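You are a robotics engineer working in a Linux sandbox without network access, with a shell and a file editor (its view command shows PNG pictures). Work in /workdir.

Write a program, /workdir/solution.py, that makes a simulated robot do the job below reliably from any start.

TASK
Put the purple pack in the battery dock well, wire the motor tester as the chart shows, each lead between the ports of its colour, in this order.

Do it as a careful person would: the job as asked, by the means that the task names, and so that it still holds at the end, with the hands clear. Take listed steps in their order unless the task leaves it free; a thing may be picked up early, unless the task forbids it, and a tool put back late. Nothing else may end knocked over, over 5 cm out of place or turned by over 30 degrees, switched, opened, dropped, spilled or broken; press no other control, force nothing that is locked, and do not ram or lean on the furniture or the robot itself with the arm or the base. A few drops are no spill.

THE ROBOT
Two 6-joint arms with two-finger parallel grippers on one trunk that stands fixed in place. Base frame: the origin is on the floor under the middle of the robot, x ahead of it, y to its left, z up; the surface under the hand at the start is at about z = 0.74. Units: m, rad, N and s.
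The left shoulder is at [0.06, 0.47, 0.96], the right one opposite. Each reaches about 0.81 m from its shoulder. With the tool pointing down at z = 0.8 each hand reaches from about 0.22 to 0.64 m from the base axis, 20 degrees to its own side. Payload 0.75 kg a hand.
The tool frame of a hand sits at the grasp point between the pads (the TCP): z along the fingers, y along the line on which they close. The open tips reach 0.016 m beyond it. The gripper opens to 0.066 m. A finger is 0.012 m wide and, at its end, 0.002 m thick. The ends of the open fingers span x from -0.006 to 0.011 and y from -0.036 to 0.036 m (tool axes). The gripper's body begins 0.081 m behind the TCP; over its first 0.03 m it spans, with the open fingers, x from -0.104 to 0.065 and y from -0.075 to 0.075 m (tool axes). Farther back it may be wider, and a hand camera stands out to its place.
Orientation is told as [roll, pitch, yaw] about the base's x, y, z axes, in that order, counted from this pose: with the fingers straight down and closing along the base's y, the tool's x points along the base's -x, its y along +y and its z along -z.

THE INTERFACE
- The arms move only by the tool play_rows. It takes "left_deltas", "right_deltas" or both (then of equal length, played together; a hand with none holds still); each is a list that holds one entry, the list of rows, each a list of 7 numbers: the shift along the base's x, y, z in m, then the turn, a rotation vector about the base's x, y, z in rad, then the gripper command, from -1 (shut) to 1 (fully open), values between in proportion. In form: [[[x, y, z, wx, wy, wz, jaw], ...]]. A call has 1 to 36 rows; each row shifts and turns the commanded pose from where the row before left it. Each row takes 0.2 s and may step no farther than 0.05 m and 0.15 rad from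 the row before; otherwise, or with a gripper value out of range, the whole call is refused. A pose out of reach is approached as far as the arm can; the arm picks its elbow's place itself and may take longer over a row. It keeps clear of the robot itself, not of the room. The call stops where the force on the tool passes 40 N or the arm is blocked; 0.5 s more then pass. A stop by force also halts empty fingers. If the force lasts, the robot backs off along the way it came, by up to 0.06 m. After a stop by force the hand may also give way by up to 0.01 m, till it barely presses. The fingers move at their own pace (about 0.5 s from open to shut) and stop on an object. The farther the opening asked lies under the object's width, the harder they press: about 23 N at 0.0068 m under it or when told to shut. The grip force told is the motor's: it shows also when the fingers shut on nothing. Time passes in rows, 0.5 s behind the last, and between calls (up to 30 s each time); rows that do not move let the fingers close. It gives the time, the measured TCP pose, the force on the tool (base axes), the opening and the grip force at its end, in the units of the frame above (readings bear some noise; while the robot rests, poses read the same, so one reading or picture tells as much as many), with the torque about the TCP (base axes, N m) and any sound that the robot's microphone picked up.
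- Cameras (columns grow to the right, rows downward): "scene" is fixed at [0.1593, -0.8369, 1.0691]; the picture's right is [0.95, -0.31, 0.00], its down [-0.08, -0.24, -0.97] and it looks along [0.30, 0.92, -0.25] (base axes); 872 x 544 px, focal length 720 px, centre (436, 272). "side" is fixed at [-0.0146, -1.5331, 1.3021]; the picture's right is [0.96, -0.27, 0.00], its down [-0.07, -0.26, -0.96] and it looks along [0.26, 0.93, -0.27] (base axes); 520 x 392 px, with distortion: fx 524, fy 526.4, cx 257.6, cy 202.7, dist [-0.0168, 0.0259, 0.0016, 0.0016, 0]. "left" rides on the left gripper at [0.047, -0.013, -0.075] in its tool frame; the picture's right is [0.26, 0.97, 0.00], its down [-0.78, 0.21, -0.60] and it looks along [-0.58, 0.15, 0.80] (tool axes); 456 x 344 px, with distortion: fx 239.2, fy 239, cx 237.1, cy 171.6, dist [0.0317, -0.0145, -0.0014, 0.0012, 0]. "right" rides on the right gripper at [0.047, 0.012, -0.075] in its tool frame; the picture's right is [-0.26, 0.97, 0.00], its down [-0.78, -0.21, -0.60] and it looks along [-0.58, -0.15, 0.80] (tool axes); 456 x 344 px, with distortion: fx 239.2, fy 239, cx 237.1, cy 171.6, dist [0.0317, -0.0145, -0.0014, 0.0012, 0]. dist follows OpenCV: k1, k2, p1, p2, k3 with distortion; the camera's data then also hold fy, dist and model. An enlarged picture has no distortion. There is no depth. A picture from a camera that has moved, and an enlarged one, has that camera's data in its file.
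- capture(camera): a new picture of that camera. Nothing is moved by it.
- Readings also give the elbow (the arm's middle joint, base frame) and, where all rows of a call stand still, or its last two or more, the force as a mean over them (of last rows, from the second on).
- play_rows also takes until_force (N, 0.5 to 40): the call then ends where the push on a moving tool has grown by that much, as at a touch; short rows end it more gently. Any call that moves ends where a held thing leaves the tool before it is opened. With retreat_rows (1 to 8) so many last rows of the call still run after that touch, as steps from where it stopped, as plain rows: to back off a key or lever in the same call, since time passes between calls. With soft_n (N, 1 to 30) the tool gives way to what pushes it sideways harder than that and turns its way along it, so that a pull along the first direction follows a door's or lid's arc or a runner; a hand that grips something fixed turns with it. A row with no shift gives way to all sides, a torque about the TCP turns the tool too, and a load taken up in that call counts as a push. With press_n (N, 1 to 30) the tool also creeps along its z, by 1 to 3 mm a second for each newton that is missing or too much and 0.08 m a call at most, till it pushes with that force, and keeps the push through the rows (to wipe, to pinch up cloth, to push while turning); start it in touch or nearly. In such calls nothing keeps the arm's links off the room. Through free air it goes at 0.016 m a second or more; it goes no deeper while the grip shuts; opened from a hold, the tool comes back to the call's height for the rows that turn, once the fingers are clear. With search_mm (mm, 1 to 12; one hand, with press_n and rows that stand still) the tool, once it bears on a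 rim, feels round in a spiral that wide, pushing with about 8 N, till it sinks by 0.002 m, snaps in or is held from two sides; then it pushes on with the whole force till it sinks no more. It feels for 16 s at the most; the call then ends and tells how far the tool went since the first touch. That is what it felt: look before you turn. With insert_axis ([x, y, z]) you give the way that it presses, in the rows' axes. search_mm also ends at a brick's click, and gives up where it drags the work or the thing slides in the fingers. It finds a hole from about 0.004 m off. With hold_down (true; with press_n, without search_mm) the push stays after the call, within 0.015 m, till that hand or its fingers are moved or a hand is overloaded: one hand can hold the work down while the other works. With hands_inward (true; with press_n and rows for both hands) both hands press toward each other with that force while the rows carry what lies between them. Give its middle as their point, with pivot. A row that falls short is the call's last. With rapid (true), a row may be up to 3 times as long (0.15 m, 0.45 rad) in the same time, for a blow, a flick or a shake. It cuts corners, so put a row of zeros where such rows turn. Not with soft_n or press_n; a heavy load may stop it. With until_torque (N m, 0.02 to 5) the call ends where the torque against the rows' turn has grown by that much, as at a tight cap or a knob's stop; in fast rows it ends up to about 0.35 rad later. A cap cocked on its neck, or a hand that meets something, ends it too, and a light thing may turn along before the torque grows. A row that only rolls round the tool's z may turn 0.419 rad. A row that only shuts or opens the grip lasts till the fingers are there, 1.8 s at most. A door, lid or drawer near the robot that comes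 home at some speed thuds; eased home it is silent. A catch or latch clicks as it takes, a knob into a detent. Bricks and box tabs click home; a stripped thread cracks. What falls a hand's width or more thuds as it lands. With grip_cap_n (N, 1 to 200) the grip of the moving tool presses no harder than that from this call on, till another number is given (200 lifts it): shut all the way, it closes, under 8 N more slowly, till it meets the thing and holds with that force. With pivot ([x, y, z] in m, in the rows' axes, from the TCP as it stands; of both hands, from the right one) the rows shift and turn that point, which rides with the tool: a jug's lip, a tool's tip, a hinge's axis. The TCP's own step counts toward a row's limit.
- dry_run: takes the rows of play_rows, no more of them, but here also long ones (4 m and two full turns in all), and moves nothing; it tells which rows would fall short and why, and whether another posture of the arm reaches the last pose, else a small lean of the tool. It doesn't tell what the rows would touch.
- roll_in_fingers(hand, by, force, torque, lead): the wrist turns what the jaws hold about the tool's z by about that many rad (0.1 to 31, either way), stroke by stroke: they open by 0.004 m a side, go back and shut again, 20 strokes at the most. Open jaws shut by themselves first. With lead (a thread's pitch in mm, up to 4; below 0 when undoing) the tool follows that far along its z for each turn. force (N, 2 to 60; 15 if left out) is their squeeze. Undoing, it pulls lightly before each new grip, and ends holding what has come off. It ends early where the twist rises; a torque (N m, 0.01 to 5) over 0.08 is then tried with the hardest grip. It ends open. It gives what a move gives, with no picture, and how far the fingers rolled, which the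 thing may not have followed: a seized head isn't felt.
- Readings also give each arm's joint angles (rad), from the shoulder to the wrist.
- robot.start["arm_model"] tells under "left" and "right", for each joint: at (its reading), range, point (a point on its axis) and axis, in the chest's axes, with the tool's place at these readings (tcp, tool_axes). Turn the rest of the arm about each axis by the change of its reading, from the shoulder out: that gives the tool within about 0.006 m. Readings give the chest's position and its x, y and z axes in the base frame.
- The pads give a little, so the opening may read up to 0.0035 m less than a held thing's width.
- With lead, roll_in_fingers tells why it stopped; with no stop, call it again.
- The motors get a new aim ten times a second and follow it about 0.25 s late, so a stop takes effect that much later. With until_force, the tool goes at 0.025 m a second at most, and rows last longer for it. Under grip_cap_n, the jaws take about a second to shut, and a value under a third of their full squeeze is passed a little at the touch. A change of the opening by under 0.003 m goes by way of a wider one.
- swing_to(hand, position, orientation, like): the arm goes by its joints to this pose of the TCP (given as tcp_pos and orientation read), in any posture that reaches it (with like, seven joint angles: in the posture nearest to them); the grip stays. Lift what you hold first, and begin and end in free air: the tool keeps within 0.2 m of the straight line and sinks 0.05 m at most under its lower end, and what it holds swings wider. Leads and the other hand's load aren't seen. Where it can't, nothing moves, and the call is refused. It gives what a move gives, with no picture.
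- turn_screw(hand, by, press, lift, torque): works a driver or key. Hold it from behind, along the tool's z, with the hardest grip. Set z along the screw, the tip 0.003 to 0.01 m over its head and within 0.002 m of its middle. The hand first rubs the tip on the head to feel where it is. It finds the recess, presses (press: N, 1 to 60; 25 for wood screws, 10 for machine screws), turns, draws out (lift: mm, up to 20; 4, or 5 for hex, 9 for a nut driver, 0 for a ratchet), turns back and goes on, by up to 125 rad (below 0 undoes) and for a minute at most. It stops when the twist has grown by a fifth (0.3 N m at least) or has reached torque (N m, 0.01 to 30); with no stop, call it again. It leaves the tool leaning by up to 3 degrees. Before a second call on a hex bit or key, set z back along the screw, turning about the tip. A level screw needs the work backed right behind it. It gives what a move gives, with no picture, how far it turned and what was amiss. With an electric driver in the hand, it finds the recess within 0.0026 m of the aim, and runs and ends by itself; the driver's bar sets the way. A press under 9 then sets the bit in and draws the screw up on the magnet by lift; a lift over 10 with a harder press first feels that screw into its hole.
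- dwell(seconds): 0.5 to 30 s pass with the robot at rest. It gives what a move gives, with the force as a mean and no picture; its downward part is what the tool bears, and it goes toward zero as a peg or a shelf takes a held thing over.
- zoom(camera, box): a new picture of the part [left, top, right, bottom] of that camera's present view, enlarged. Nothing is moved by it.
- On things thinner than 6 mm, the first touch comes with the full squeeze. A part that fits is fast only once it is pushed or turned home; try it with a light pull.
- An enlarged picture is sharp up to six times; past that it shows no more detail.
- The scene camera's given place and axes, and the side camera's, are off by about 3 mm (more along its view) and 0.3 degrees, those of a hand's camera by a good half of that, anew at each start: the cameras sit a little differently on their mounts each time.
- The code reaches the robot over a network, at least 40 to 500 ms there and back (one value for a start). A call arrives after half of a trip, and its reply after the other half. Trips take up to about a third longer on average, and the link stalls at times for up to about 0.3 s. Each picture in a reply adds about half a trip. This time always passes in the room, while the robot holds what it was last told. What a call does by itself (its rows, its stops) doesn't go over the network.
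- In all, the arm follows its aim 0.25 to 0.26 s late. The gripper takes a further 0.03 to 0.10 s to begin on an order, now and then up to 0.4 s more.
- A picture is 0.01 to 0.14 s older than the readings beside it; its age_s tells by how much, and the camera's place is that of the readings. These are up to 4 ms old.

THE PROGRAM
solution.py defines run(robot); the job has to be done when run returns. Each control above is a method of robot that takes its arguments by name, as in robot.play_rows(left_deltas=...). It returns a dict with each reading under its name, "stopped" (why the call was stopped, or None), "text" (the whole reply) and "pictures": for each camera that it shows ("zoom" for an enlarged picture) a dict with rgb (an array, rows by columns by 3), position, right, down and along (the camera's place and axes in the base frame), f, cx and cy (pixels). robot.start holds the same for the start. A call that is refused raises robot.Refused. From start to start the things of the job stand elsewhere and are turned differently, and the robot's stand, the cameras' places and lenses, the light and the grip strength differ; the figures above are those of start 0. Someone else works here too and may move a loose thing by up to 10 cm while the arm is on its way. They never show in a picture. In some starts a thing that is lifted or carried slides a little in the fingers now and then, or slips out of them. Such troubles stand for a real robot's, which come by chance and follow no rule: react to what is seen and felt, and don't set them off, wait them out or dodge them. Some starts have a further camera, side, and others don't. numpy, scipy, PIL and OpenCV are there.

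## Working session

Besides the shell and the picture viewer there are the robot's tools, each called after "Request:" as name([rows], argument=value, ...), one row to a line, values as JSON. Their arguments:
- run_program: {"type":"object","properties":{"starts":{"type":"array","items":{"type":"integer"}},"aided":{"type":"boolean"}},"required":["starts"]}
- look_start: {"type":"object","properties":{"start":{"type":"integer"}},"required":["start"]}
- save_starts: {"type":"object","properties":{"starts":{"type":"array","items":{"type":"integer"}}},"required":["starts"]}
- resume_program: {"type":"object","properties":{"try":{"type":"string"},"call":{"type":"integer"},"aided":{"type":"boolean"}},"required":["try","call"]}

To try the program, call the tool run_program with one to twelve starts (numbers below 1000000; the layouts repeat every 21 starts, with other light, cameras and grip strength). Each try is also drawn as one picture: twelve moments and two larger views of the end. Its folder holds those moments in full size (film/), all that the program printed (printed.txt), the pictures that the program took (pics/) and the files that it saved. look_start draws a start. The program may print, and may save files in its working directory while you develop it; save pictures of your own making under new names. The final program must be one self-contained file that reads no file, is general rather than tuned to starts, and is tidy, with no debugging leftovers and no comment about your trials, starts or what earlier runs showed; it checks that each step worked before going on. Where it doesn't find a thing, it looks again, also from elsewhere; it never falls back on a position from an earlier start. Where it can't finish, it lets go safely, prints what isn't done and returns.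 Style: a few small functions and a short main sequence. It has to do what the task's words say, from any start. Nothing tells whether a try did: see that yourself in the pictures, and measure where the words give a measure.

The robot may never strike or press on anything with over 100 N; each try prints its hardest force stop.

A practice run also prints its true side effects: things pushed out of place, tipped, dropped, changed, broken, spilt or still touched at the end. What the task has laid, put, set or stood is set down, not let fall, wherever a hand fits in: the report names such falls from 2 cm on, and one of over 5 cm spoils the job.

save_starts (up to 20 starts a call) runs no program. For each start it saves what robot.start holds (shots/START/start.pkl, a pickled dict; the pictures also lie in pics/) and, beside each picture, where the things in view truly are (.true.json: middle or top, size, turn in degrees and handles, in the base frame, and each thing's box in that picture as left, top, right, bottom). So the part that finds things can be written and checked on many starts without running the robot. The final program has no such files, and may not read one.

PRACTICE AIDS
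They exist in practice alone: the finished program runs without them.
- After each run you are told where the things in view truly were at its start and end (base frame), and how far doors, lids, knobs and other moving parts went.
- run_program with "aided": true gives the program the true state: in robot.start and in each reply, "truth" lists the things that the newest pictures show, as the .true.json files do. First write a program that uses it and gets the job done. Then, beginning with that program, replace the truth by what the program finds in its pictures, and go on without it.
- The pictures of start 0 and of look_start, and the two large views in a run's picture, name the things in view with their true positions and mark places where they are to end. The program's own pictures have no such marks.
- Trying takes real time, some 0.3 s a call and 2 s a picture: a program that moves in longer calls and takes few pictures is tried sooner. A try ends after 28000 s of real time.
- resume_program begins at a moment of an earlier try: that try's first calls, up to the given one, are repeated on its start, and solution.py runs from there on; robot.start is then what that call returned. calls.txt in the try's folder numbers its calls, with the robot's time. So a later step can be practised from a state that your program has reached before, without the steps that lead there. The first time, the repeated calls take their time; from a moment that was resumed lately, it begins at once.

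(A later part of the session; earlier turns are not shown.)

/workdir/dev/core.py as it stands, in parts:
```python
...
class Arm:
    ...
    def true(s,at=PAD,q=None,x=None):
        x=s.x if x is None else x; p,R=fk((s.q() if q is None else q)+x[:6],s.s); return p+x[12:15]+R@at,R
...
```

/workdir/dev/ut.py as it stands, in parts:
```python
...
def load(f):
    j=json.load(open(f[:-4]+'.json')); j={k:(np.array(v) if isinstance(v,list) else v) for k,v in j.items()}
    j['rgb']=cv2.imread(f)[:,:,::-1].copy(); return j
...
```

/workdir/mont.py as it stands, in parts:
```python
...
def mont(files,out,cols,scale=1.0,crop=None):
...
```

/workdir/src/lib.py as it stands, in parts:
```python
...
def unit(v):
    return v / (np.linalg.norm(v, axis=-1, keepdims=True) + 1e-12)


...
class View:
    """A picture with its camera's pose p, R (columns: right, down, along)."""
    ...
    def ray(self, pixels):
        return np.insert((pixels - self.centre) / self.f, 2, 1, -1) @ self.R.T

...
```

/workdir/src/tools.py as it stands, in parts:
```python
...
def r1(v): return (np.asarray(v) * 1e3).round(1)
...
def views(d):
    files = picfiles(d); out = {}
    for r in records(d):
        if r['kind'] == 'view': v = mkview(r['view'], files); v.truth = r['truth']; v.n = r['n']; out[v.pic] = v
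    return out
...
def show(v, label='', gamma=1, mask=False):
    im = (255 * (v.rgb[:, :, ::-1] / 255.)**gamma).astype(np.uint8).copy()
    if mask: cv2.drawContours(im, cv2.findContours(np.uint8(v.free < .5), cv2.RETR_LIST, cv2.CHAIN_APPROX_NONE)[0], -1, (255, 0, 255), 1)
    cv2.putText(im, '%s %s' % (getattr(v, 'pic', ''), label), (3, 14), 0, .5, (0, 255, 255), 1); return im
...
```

```bash
cd /workdir; cat src/z_dev.py src/x1.py src/tools.py src/t_find.py src/t_held.py; cat dev/common.py
```

```text
# ======== development only
import pickle, time, os
np.set_printoptions(precision=4, suppress=True, linewidth=190, legacy='1.25')
def log(*a): open('log.txt', 'a').write('%d t=%.0f ' % (REC.n, REC.t) + ' '.join(map(str, a)) + '\n')
def r1(v): return (np.asarray(v) * 1e3).round(1)
class Recorder:
    def __init__(s, robot):
        global REC; REC = s
        s.robot, s.start, s.Refused, s.n, s.pics, s.t = robot, robot.start, robot.Refused, 0, 0, robot.start.get('t', 0)
        s.truth = robot.start.get('truth'); s.f = open('rec.pkl', 'wb')
    def keep(s, **kw): pickle.dump(dict(n=s.n, pic=s.pics, truth=s.truth, **kw), s.f); s.f.flush()
    def __getattr__(s, name):
        def call(**kw):
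            r = getattr(s.robot, name)(**kw); s.n += 1; s.t = r.get('t', s.t); s.truth = r.get('truth', s.truth); s.pics += len(r.get('pictures', {}))
            ex = {k: v for k, v in r.items() if k in ('heard', 'stopped') and v}
            if ex: log('   !', ex)
            s.keep(kind='call', name=name, kw=kw, r={k: v for k, v in r.items() if k not in ('pictures', 'text', 'truth')})
            return r
        return call
def slim(v): return {k: x for k, x in v.__dict__.items() if k not in ('rgb', 'log', 'free', 'smooth')} | dict(mask=cv2.imencode('.png', np.uint8(v.free * 255))[1])
_look = Arm.look
def look(s, *a, **kw):
    before = s.pose()[0]; v = _look(s, *a, **kw); v.pic = REC.pics; v.hand = s.name; v.gap = s.gap
    REC.keep(kind='view', view=slim(v)); log('  look', s.name, 'pic', v.pic, v.located and '%.0f' % SCORE[0], r1(s.pose()[0] - before)); return v
Arm.look = look
_locate = locate; SCORE = [0]
def locate(*a, **kw):
    r = _locate(*a, **kw); SCORE[0] = r[0]; return r
SURVEY = dict(left=[((-90, 250), 220, -10, 0), ((-170, 440), 210, -90, -10), ((-170, 260), 200, -90, 0), ((-10, 250), 130, 5, 42), ((-160, 300), 190, 90, -25), ((-160,110),190,-40,0)],
              right=[((-90, 40), 220, 10, 0), ((-170, -130), 210, 90, -10), ((-170, 30), 200, 90, 0), ((-10, 50), 130, 0, 42), ((-160, -30), 190, -90, -25), ((10, -120), 190, 20, 5)])
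def run(robot):
    robot = Recorder(robot); origin, score = find_bench(robot.start['pictures']['scene']); robot.keep(kind='origin', origin=origin)
    arms = [Arm(robot, h, origin) for h in ('left', 'right')]
    arms[1].park()
    for a in arms:
        for (x, y), d, h, l in SURVEY[a.name]:
            a.aim(mm(x, y, 0), d * MM, h, l); a.look()
        log(np.degrees(a.errors[:6]), r1(a.errors[6:])); a.park()
import sys, glob, os, pickle, json
sys.path[:0] = ['/workdir', '/workdir/src']
os.system('cd /workdir/src; cat [a-h]_*.py > lib.py')
from lib import *
import lib
from mont import mont
np.set_printoptions(precision=4, suppress=True, linewidth=190, legacy='1.25')
def r1(v): return (np.asarray(v) * 1e3).round(1)
def rundir(d): return d if os.path.isdir(d) else glob.glob('/workdir/runs/%s' % d.replace('_', '_start'))[0]
def records(d):
    f = open(rundir(d) + '/rec.pkl', 'rb'); out = []
    while True:
        try: out.append(pickle.load(f))
        except Exception: return out
def picfiles(d): return [f for f in sorted(glob.glob(rundir(d) + '/pics/*.png'), key=lambda f: int(os.path.basename(f).split('_')[0])) if '/000_' not in f]
def mkview(s, files):
    v = View.__new__(View); v.__dict__.update(s); v.rgb = cv2.imread(files[s['pic'] - 1])[:, :, ::-1].copy()
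    v.smooth = cv2.GaussianBlur(v.rgb.astype(np.float32), (0, 0), 0.8); v.log = np.log(v.smooth + 25); v.free = cv2.imdecode(s['mask'], 0).astype(np.float32) / 255; return v
def views(d):
    files = picfiles(d); out = {}
    for r in records(d):
        if r['kind'] == 'view': v = mkview(r['view'], files); v.truth = r['truth']; v.n = r['n']; out[v.pic] = v
    return out
def origin_of(truth):
    o = np.array([t for t in truth if 'dock' in t['name']][0]['top']); o[2] = .74; return o
def true_plugs(truth, c):
    o = origin_of(truth); out = []
    for t in truth:
        if t['name'] == c + ' plug':
            y, k = np.radians([t['yaw'], t['tilt']]); d = np.array([-np.sin(y) * np.sin(k), np.cos(y) * np.sin(k), -np.cos(k)])
            out.append((np.array(t['centre']) - o + d * (.019 - t['size'][2] / 2), d))
    return out
def show(v, label='', gamma=1, mask=False):
    im = (255 * (v.rgb[:, :, ::-1] / 255.)**gamma).astype(np.uint8).copy()
    if mask: cv2.drawContours(im, cv2.findContours(np.uint8(v.free < .5), cv2.RETR_LIST, cv2.CHAIN_APPROX_NONE)[0], -1, (255, 0, 255), 1)
    cv2.putText(im, '%s %s' % (getattr(v, 'pic', ''), label), (3, 14), 0, .5, (0, 255, 255), 1); return im
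def draw(im, v, plug, col=(0, 255, 255), k=1):
    for u in v.pixel(outline(v, plug)[0]): cv2.circle(im, tuple(int(round(x)) for x in (u + .5) * k - .5), 0 if k < 2 else 1, col, -1)
from tools import *
import time
def looks(c):
    b=[mm(-27,27,312,407,0,52),mm(140,260,-400,600,0,1)]
    if c in PORT_ROW: b+=[mm(PORT_ROW[c]-10,PORT_ROW[c]+10,y-16,y+16,34,34) for y in(187,307)]
    if c in SUPPLY_ROW: b+=[mm(SUPPLY_ROW[c]-9,SUPPLY_ROW[c]+9,102,134,34,34)]
    if c=='black': b+=[mm(-58,-34,86,166,34,34)]
    if c=='white': b+=[mm(-68,68,-42,42,0,16)]
    return [corners(x) for x in b]
if __name__=='__main__':
  for d in sorted(glob.glob('/workdir/runs/012*')):
    V=views(d); vs=[v for k,v in V.items() if k not in(4,10)]; out=[]; t0=time.time()
    for c in SHAPES:
        tp=true_plugs(vs[0].truth,c); s=c+':'
        for p in find_plugs(vs,c,SOLIDS,looks(c),mm(-330,100,-270,620))[:4]:
            e=min(tp,key=lambda t:np.linalg.norm(t[0]-p.p)) if tp else None
            s+=' %.2f'%p.score+('(%.0fmm %.0fd)'%(np.linalg.norm(e[0]-p.p)*1e3,np.degrees(np.arccos(e[1]@p.axis))) if e and np.linalg.norm(e[0]-p.p)<.03 else '[%.0f,%.0f,%.0f]'%tuple(p.p*1e3))
        out.append(s)
    print(d[-2:],'%.0fs'%(time.time()-t0),'\n   '.join([' | '.join(out[:3]),' | '.join(out[3:])]))
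from tools import *
import time
sys.path.insert(0,'/workdir/dev'); import ut
ims=[]
for r,items in (('008',((23,'blue',80),(41,'blue',47),(51,'blue',47))),('010',((22,'white',90),(37,'white',47),(41,'white',47),(51,'white',47),(97,'red',90)))):
    log,pics=ut.runlog('/workdir/runs/%s_start0'%r); P={p['n']:p for p in pics}
    for n,c,phi in items:
        e=P[n]['e']; v=View(ut.load(P[n]['file'])); v.p,v.R=e['note']['p'],e['note']['R']; tp,tR=e['note']['tool']; w=v.within(tp,tR)
        q,d=min(true_plugs(e['truth'],c),key=lambda t:np.linalg.norm(t[0]-tp)); q,d=tR.T@(q-tp),tR.T@d
        t0=time.time(); f=fit_plug([w],Plug(c,PAD,rot_y(np.radians(phi))),np.r_[mm(2,1,4),.02,.25,.04])
        print(n,c,'%.2f'%f.score,'p',r1(f.p),'true',r1(q),'phi %.1f true %.1f'%(np.degrees(np.arctan2(f.axis[0],f.axis[2])),np.degrees(np.arctan2(d[0],d[2]))),'yaw %.1f %.1f'%(np.degrees(f.axis[1]),np.degrees(d[1])),'tip err',r1(f.tip-q-d*f.size[2]),'%.1fs'%(time.time()-t0))
        im=cv2.resize(show(w,gamma=.7),None,fx=2,fy=2,interpolation=cv2.INTER_CUBIC); draw(im,w,f,k=2); ims.append(im[60:640,360:600])
mont(ims,'/workdir/v/a.png',8)
np.set_printoptions(precision=4,suppress=True,linewidth=170,legacy='1.25')
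def setup(robot,hands=('left','right')):
    b=Bot(robot); d=np.array([t for t in b.truth if 'dock' in t['name']][0]['top']); d[2]=0.74; b.origin=d
    arms={h:Arm(b,h) for h in('left','right')}
    for h,a in arms.items(): a.go([0.3,-a.s*0.33,1.12]-d,tool(0,0))
    for h in hands:
        a=arms[h]; g=-a.s
        for p,R in(([.36,g*.12,.95],tool(-g*10,-5)),([.38,g*.2,.86],tool(-g*90,-25)),([.44,g*.08,.88],tool(0,35)),([.42,g*.12,.86],tool(-g*60,30)),([.36,g*.2,.86],tool(g*30,-10))):
            a.go(p-d,R); a.look()
        log(h,np.degrees(a.x[:6]),a.x[6:]*1e3); len(hands)>1 and a.go([0.3,g*0.33,1.12]-d,tool(0,0))
    return b,arms
def plugs(b,c): return [t for t in b.truth if t['name']==c+' plug']
TOTAL=dict(blue=.047,yellow=.047,orange=.047,white=.042,red=.042,black=.042)
def axis(t):
    y,k=np.radians([t['yaw'],t['tilt']]); return np.array([-np.sin(y)*np.sin(k),np.cos(y)*np.sin(k),-np.cos(k)])
def centre(b,a,t): return np.array(t['centre'])-b.origin
def held(b,a,c):
    p,R=a.true(np.zeros(3)); t=min(plugs(b,c),key=lambda t:np.linalg.norm(centre(b,a,t)-p)); d=axis(t); tip=centre(b,a,t)+d*TOTAL[c]/2
    return R.T@(tip-p),R.T@d,tip,t
def state(b,a,c,tag='',out=print):
    tip,d,w,t=held(b,a,c); p,R=a.true()
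    out(b.n,tag,'pad',(p*1e3).round(1),'tip',(w*1e3).round(1),'yaw',t['yaw'],'tilt',t['tilt'],'phi %.0f'%np.degrees(np.arctan2(d[0],d[2])),'F',b.r[a.name+'_contact_force'],b.r['stopped'] or '')
def grab(b,a,c,t,lean,back=.014):
    d=axis(t); front=centre(b,a,t)+d*(TOTAL[c]/2-(TOTAL[c]-.033)); p=front-back*d; p[2]=.0058
    R=tool(np.degrees(np.arctan2(-d[1],-d[0])),lean)
    a.grip(-.15 if c=='white' else -.3); a.go(p+[0,0,.05],R); a.look(); a.line(p+[0,0,.012],R); a.look(); a.settle(p+[0,0,.006],R); a.nudge(p,R); log('at',((a.true()[0]-p)*1e3).round(1))
    log('gap',a.grip(-1,grip_cap_n=200)); a.look(PLUGBOX); state(b,a,c,'grabbed'); a.line(p+[0,0,.08],R); return p,R
PLUGBOX=(150,35,310,205)
def pivot(b,a,c,e,goal=49,h=.013):
    R=tool(0,5); a.line(e+[-.04,0,.04],R); a.line(e+[-h,0,.012],R); a.look(); a.grip(-1,grip_cap_n=8); log('cap',b.r[a.name+'_grip_force'])
    for z in (3,0,-3,-5,-7,-9,-11,-13,-15):
        a.nudge(e+[-h,0,z/1e3],R,push=.001); state(b,a,c,z,log)
        tip,d,w,t=held(b,a,c)
        if np.arctan2(d[0],d[2])<np.radians(goal): break
    a.look(PLUGBOX,False); a.grip(-1,grip_cap_n=200); log('cap',b.r[a.name+'_grip_force']); a.line(a.true()[0]+[-.01,0,.002],R); a.line(e+[-.03,0,.05],R); a.look(PLUGBOX); state(b,a,c,'pivoted')
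def press(b,a,c,port,tip,R):
    pad=a.true()[0]-a.true(tip)[0]+port
    for k in range(6):
        a.nudge(pad-[0,0,.003],R,push=1); state(b,a,c,'peck'); a.nudge(pad-[0,0,.005],R,push=2); state(b,a,c,'peck')
        if a.true()[0][2]<pad[2]-.0022: break
        b.scene(port+[0,0,.015],.06); a.look(PLUGBOX,False); a.nudge(pad+[0,0,.003],R); a.settle(pad+[0,0,.002],R)
    else: return False
    F=3
    for i in range(22):
        z=a.true()[0][2]; a.nudge(np.r_[pad[:2],z-.002],R,push=F); dz=z-a.true()[0][2]; state(b,a,c,'%.0fN'%F)
        if 'heard' in b.r: break
        F=F+2.5 if dz<.001 else max(1,F-2) if dz>.003 else F
        if F>22: break
    a.nudge(np.r_[pad[:2],a.true()[0][2]-.001],R,push=F); state(b,a,c,'home')
    b.scene(port+[0,0,.015],.06); a.look(PLUGBOX,False); a.nudge(a.true()[0],R,push=1e-3); state(b,a,c,'unloaded',log); a.grip(-.3 if c=='white' else -.45); state(b,a,c,'open',log); a.line(a.true()[0]-R[:,2]*.04,R); state(b,a,c,'away'); a.look(); b.scene(port+[-.05,-.05,.015],.2)
    print(plugs(b,c)); return True
def above(b,a,c,port,head):
    tip,d,w,t=held(b,a,c); R=tool(head,np.degrees(np.arctan2(d[0],d[2]))); a.line(port+[-.02,0,.03],R,tip); a.line(port+[0,0,.012],R,tip); a.look(); tips=[held(b,a,c)[0]]
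    for z in (9,6):
        a.nudge(port+[0,0,z/1e3],R,tip); tips.append(held(b,a,c)[0]); tip=np.mean(tips,0); state(b,a,c,z,log)
    a.settle(port+[0,0,.003],R,tip); a.look(PLUGBOX); b.scene(port+[0,0,.015],.06); state(b,a,c,'above'); return tip,R
def save(b,arms,**kw): pickle.dump((b.origin,{h:{k:v for k,v in a.__dict__.items() if k!='b'} for h,a in arms.items()},b.r,kw),open('state%d.pkl'%b.n,'wb')); print('saved',b.n)
def restore(robot,f):
    b=Bot(robot); b.origin,st,b.r,kw=pickle.load(open('/workdir/runs/'+f,'rb')); arms={}
    for h,d in st.items(): arms[h]=Arm(b,h); arms[h].__dict__.update(d)
    return b,arms,kw
```

View /workdir/start0/pics/000_scene.png

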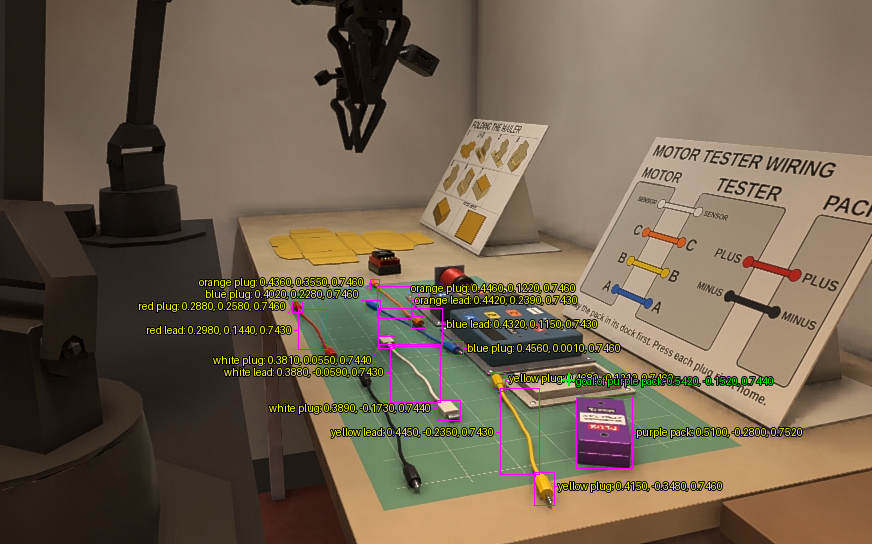

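```bash
cd /workdir; cat mont.py; ls shots/0 shots/0/pics; python3 -c "
import json
t=json.load(open('shots/0/pics/000_scene.true.json'))
for x in (t if isinstance(t,list) else t['things']): print(json.dumps(x)[:260])
"; ls runs/012_start21 runs/012_start21/pics | head -40; cat last.sh
```

```text
import sys,cv2,numpy as np
def mont(files,out,cols,scale=1.0,crop=None):
    ims=[]
    for f in files:
        im=cv2.imread(f) if isinstance(f,str) else f
        if crop: im=im[crop[1]:crop[3],crop[0]:crop[2]]
        im=cv2.resize(im,None,fx=scale,fy=scale,interpolation=cv2.INTER_AREA if scale<1 else cv2.INTER_CUBIC)
        if isinstance(f,str): cv2.putText(im,f[-32:],(4,14),0,0.45,(0,255,255),1)
        ims.append(im)
    h=max(i.shape[0] for i in ims); w=max(i.shape[1] for i in ims)
    rows=(len(ims)+cols-1)//cols
    M=np.zeros((rows*h,cols*w,3),np.uint8)
    for k,i in enumerate(ims): M[k//cols*h:k//cols*h+i.shape[0],k%cols*w:k%cols*w+i.shape[1]]=i
    cv2.imwrite(out,M)
if __name__=='__main__':
    mont(sys.argv[4:],sys.argv[1],int(sys.argv[2]),float(sys.argv[3]))
shots/0:
pics
start.pkl

shots/0/pics:
000_left.json
000_left.png
000_left.true.json
000_right.json
000_right.png
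000_right.true.json
000_scene.json
000_scene.png
000_scene.true.json
000_side.json
000_side.png
000_side.true.json
{"name": "purple pack", "centre": [0.51, -0.28, 0.752], "size": [0.047, 0.096, 0.025], "yaw": 152.0, "tilt": 0, "foot_top_z": [0.74, 0.765], "box": [576, 397, 632, 468]}
{"name": "battery dock well", "top": [0.542, -0.152, 0.744], "size": [0.05, 0.099], "yaw": -90.0}
{"name": "blue lead", "centre": [0.432, 0.115, 0.743], "corners": [[0.407, 0.207, 0.745], [0.451, 0.022, 0.745], [0.451, 0.022, 0.745], [0.407, 0.207, 0.745]], "top_z": 0.746, "box": [378, 308, 442, 344]}
{"name": "blue plug", "centre": [0.402, 0.228, 0.746], "size": [0.011, 0.011, 0.047], "yaw": 13.0, "tilt": 90, "foot_top_z": [0.74, 0.751], "box": [365, 300, 380, 311]}
{"name": "blue plug", "centre": [0.456, 0.001, 0.746], "size": [0.011, 0.011, 0.047], "yaw": -166.0, "tilt": 90, "foot_top_z": [0.74, 0.751], "box": [441, 341, 463, 355]}
{"name": "yellow lead", "centre": [0.445, -0.235, 0.743], "corners": [[0.42, -0.327, 0.745], [0.42, -0.327, 0.745], [0.464, -0.142, 0.745], [0.464, -0.142, 0.745]], "top_z": 0.746, "box": [500, 388, 539, 474]}
{"name": "yellow plug", "centre": [0.468, -0.121, 0.746], "size": [0.011, 0.011, 0.047], "yaw": -13.0, "tilt": 90, "foot_top_z": [0.74, 0.751], "box": [491, 373, 505, 391]}
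{"name": "yellow plug", "centre": [0.415, -0.348, 0.746], "size": [0.011, 0.011, 0.047], "yaw": 167.0, "tilt": 90, "foot_top_z": [0.74, 0.751], "box": [534, 472, 554, 505]}
{"name": "orange lead", "centre": [0.442, 0.239, 0.743], "corners": [[0.436, 0.334, 0.745], [0.444, 0.144, 0.745], [0.444, 0.144, 0.745], [0.436, 0.334, 0.745]], "top_z": 0.746, "box": [377, 286, 411, 318]}
{"name": "orange plug", "centre": [0.436, 0.355, 0.746], "size": [0.011, 0.011, 0.047], "yaw": 1.0, "tilt": 90, "foot_top_z": [0.74, 0.751], "box": [370, 279, 379, 289]}
{"name": "orange plug", "centre": [0.446, 0.122, 0.746], "size": [0.011, 0.011, 0.047], "yaw": -175.0, "tilt": 90, "foot_top_z": [0.74, 0.751], "box": [411, 316, 425, 328]}
{"name": "white lead", "centre": [0.388, -0.059, 0.743], "corners": [[0.382, 0.036, 0.744], [0.388, -0.154, 0.744], [0.388, -0.154, 0.744], [0.382, 0.036, 0.744]], "top_z": 0.744, "box": [390, 346, 440, 402]}
{"name": "white plug", "centre": [0.381, 0.055, 0.744], "size": [0.016, 0.009, 0.042], "yaw": 2.0, "tilt": 90, "foot_top_z": [0.74, 0.749], "box": [378, 336, 395, 348]}
{"name": "white plug", "centre": [0.389, -0.173, 0.744], "size": [0.016, 0.009, 0.042], "yaw": -178.0, "tilt": 90, "foot_top_z": [0.74, 0.749], "box": [437, 400, 460, 420]}
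{"name": "red lead", "centre": [0.298, 0.144, 0.743], "corners": [[0.289, 0.238, 0.745], [0.3, 0.049, 0.745], [0.3, 0.049, 0.745], [0.289, 0.238, 0.745]], "top_z": 0.746, "box": [298, 309, 327, 349]}
{"name": "red plug", "centre": [0.288, 0.258, 0.746], "size": [0.011, 0.011, 0.042], "yaw": 3.0, "tilt": 90, "foot_top_z": [0.74, 0.751], "box": [292, 301, 302, 312]}
runs/012_start21:
calls.txt
film
film.png
log.txt
pics
printed.txt
rec.pkl
solution.py

runs/012_start21/pics:
000_left.json
000_left.png
000_right.json
000_right.png
000_scene.json
000_scene.png
000_side.json
000_side.png
003_zoom.json
003_zoom.png
006_zoom.json
006_zoom.png
008_zoom.json
008_zoom.png
010_zoom.json
010_zoom.png
013_zoom.json
013_zoom.png
016_zoom.json
016_zoom.png
019_zoom.json
019_zoom.png
022_zoom.json
022_zoom.png
024_zoom.json
024_zoom.png
027_zoom.json
027_zoom.png
029_zoom.json
ls -d /workdir/runs/* | tail -1
```

```bash
cd /workdir/src; cat > /tmp/a.py <<'E'
from tools import *
V=views('012_38'); mont([show(v,mask=True) for v in V.values()],'/workdir/v/a.png',4,.75)
s=pickle.load(open('/workdir/shots/0/start.pkl','rb')); v=View(s['pictures']['scene'])
def hit(u,z=.74):
    r=v.ray(np.array(u,float)); return v.p+r*(z-v.p[2])/r[2]
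a,b=hit((560,296)),hit((792,424)); d=unit(b-a); r=v.ray(np.array((656.,138))); t=v.p+r*((a-v.p)@d)/(r@d)
o=np.array([.542,-.152,.74]); print(r1(a-o),r1(b-o),r1(t-o))
# top edge is level and parallel: second point
r2=v.ray(np.array((871.,157))); t2=v.p+r2*(t[2]-v.p[2])/r2[2]; print(r1(t2-o))
E
PYTHONPATH=. python3 /tmp/a.py
```

```text
Traceback (most recent call last):
  File "/tmp/a.py", line 1, in <module>
    from tools import *
  File "/workdir/src/tools.py", line 4, in <module>
    from lib import *
  File "/workdir/src/lib.py", line 11, in <module>
    import cv2
ModuleNotFoundError: No module named 'cv2'
```

View /workdir/v/a.png

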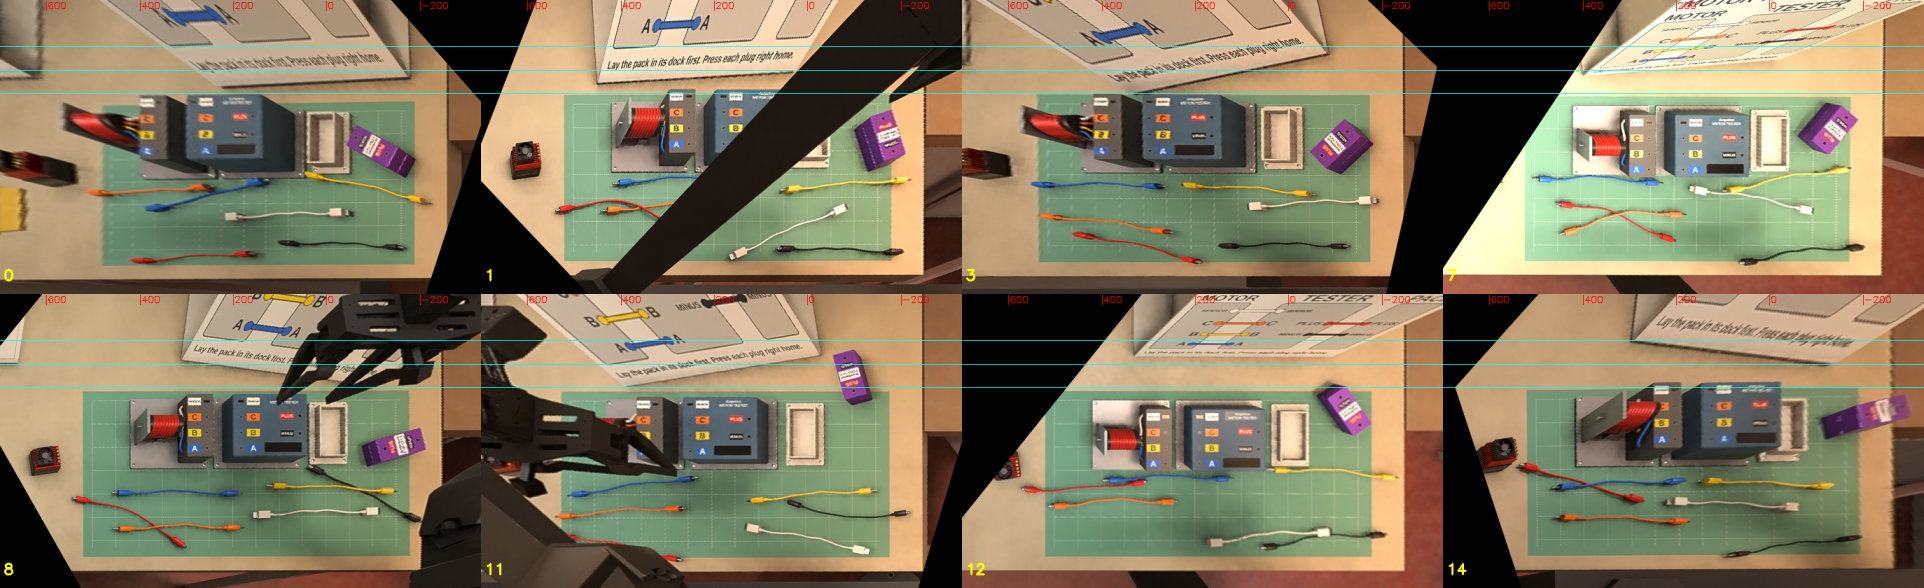

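```bash
cd /workdir/src; cp /tmp/a.py t_tmp.py; python3 t_tmp.py
```

```text
[156.4 316.2   0. ] [ 164. -166.    0.] [317.1 318.7 248.5]
[367.7 -33.8 248.5]
```

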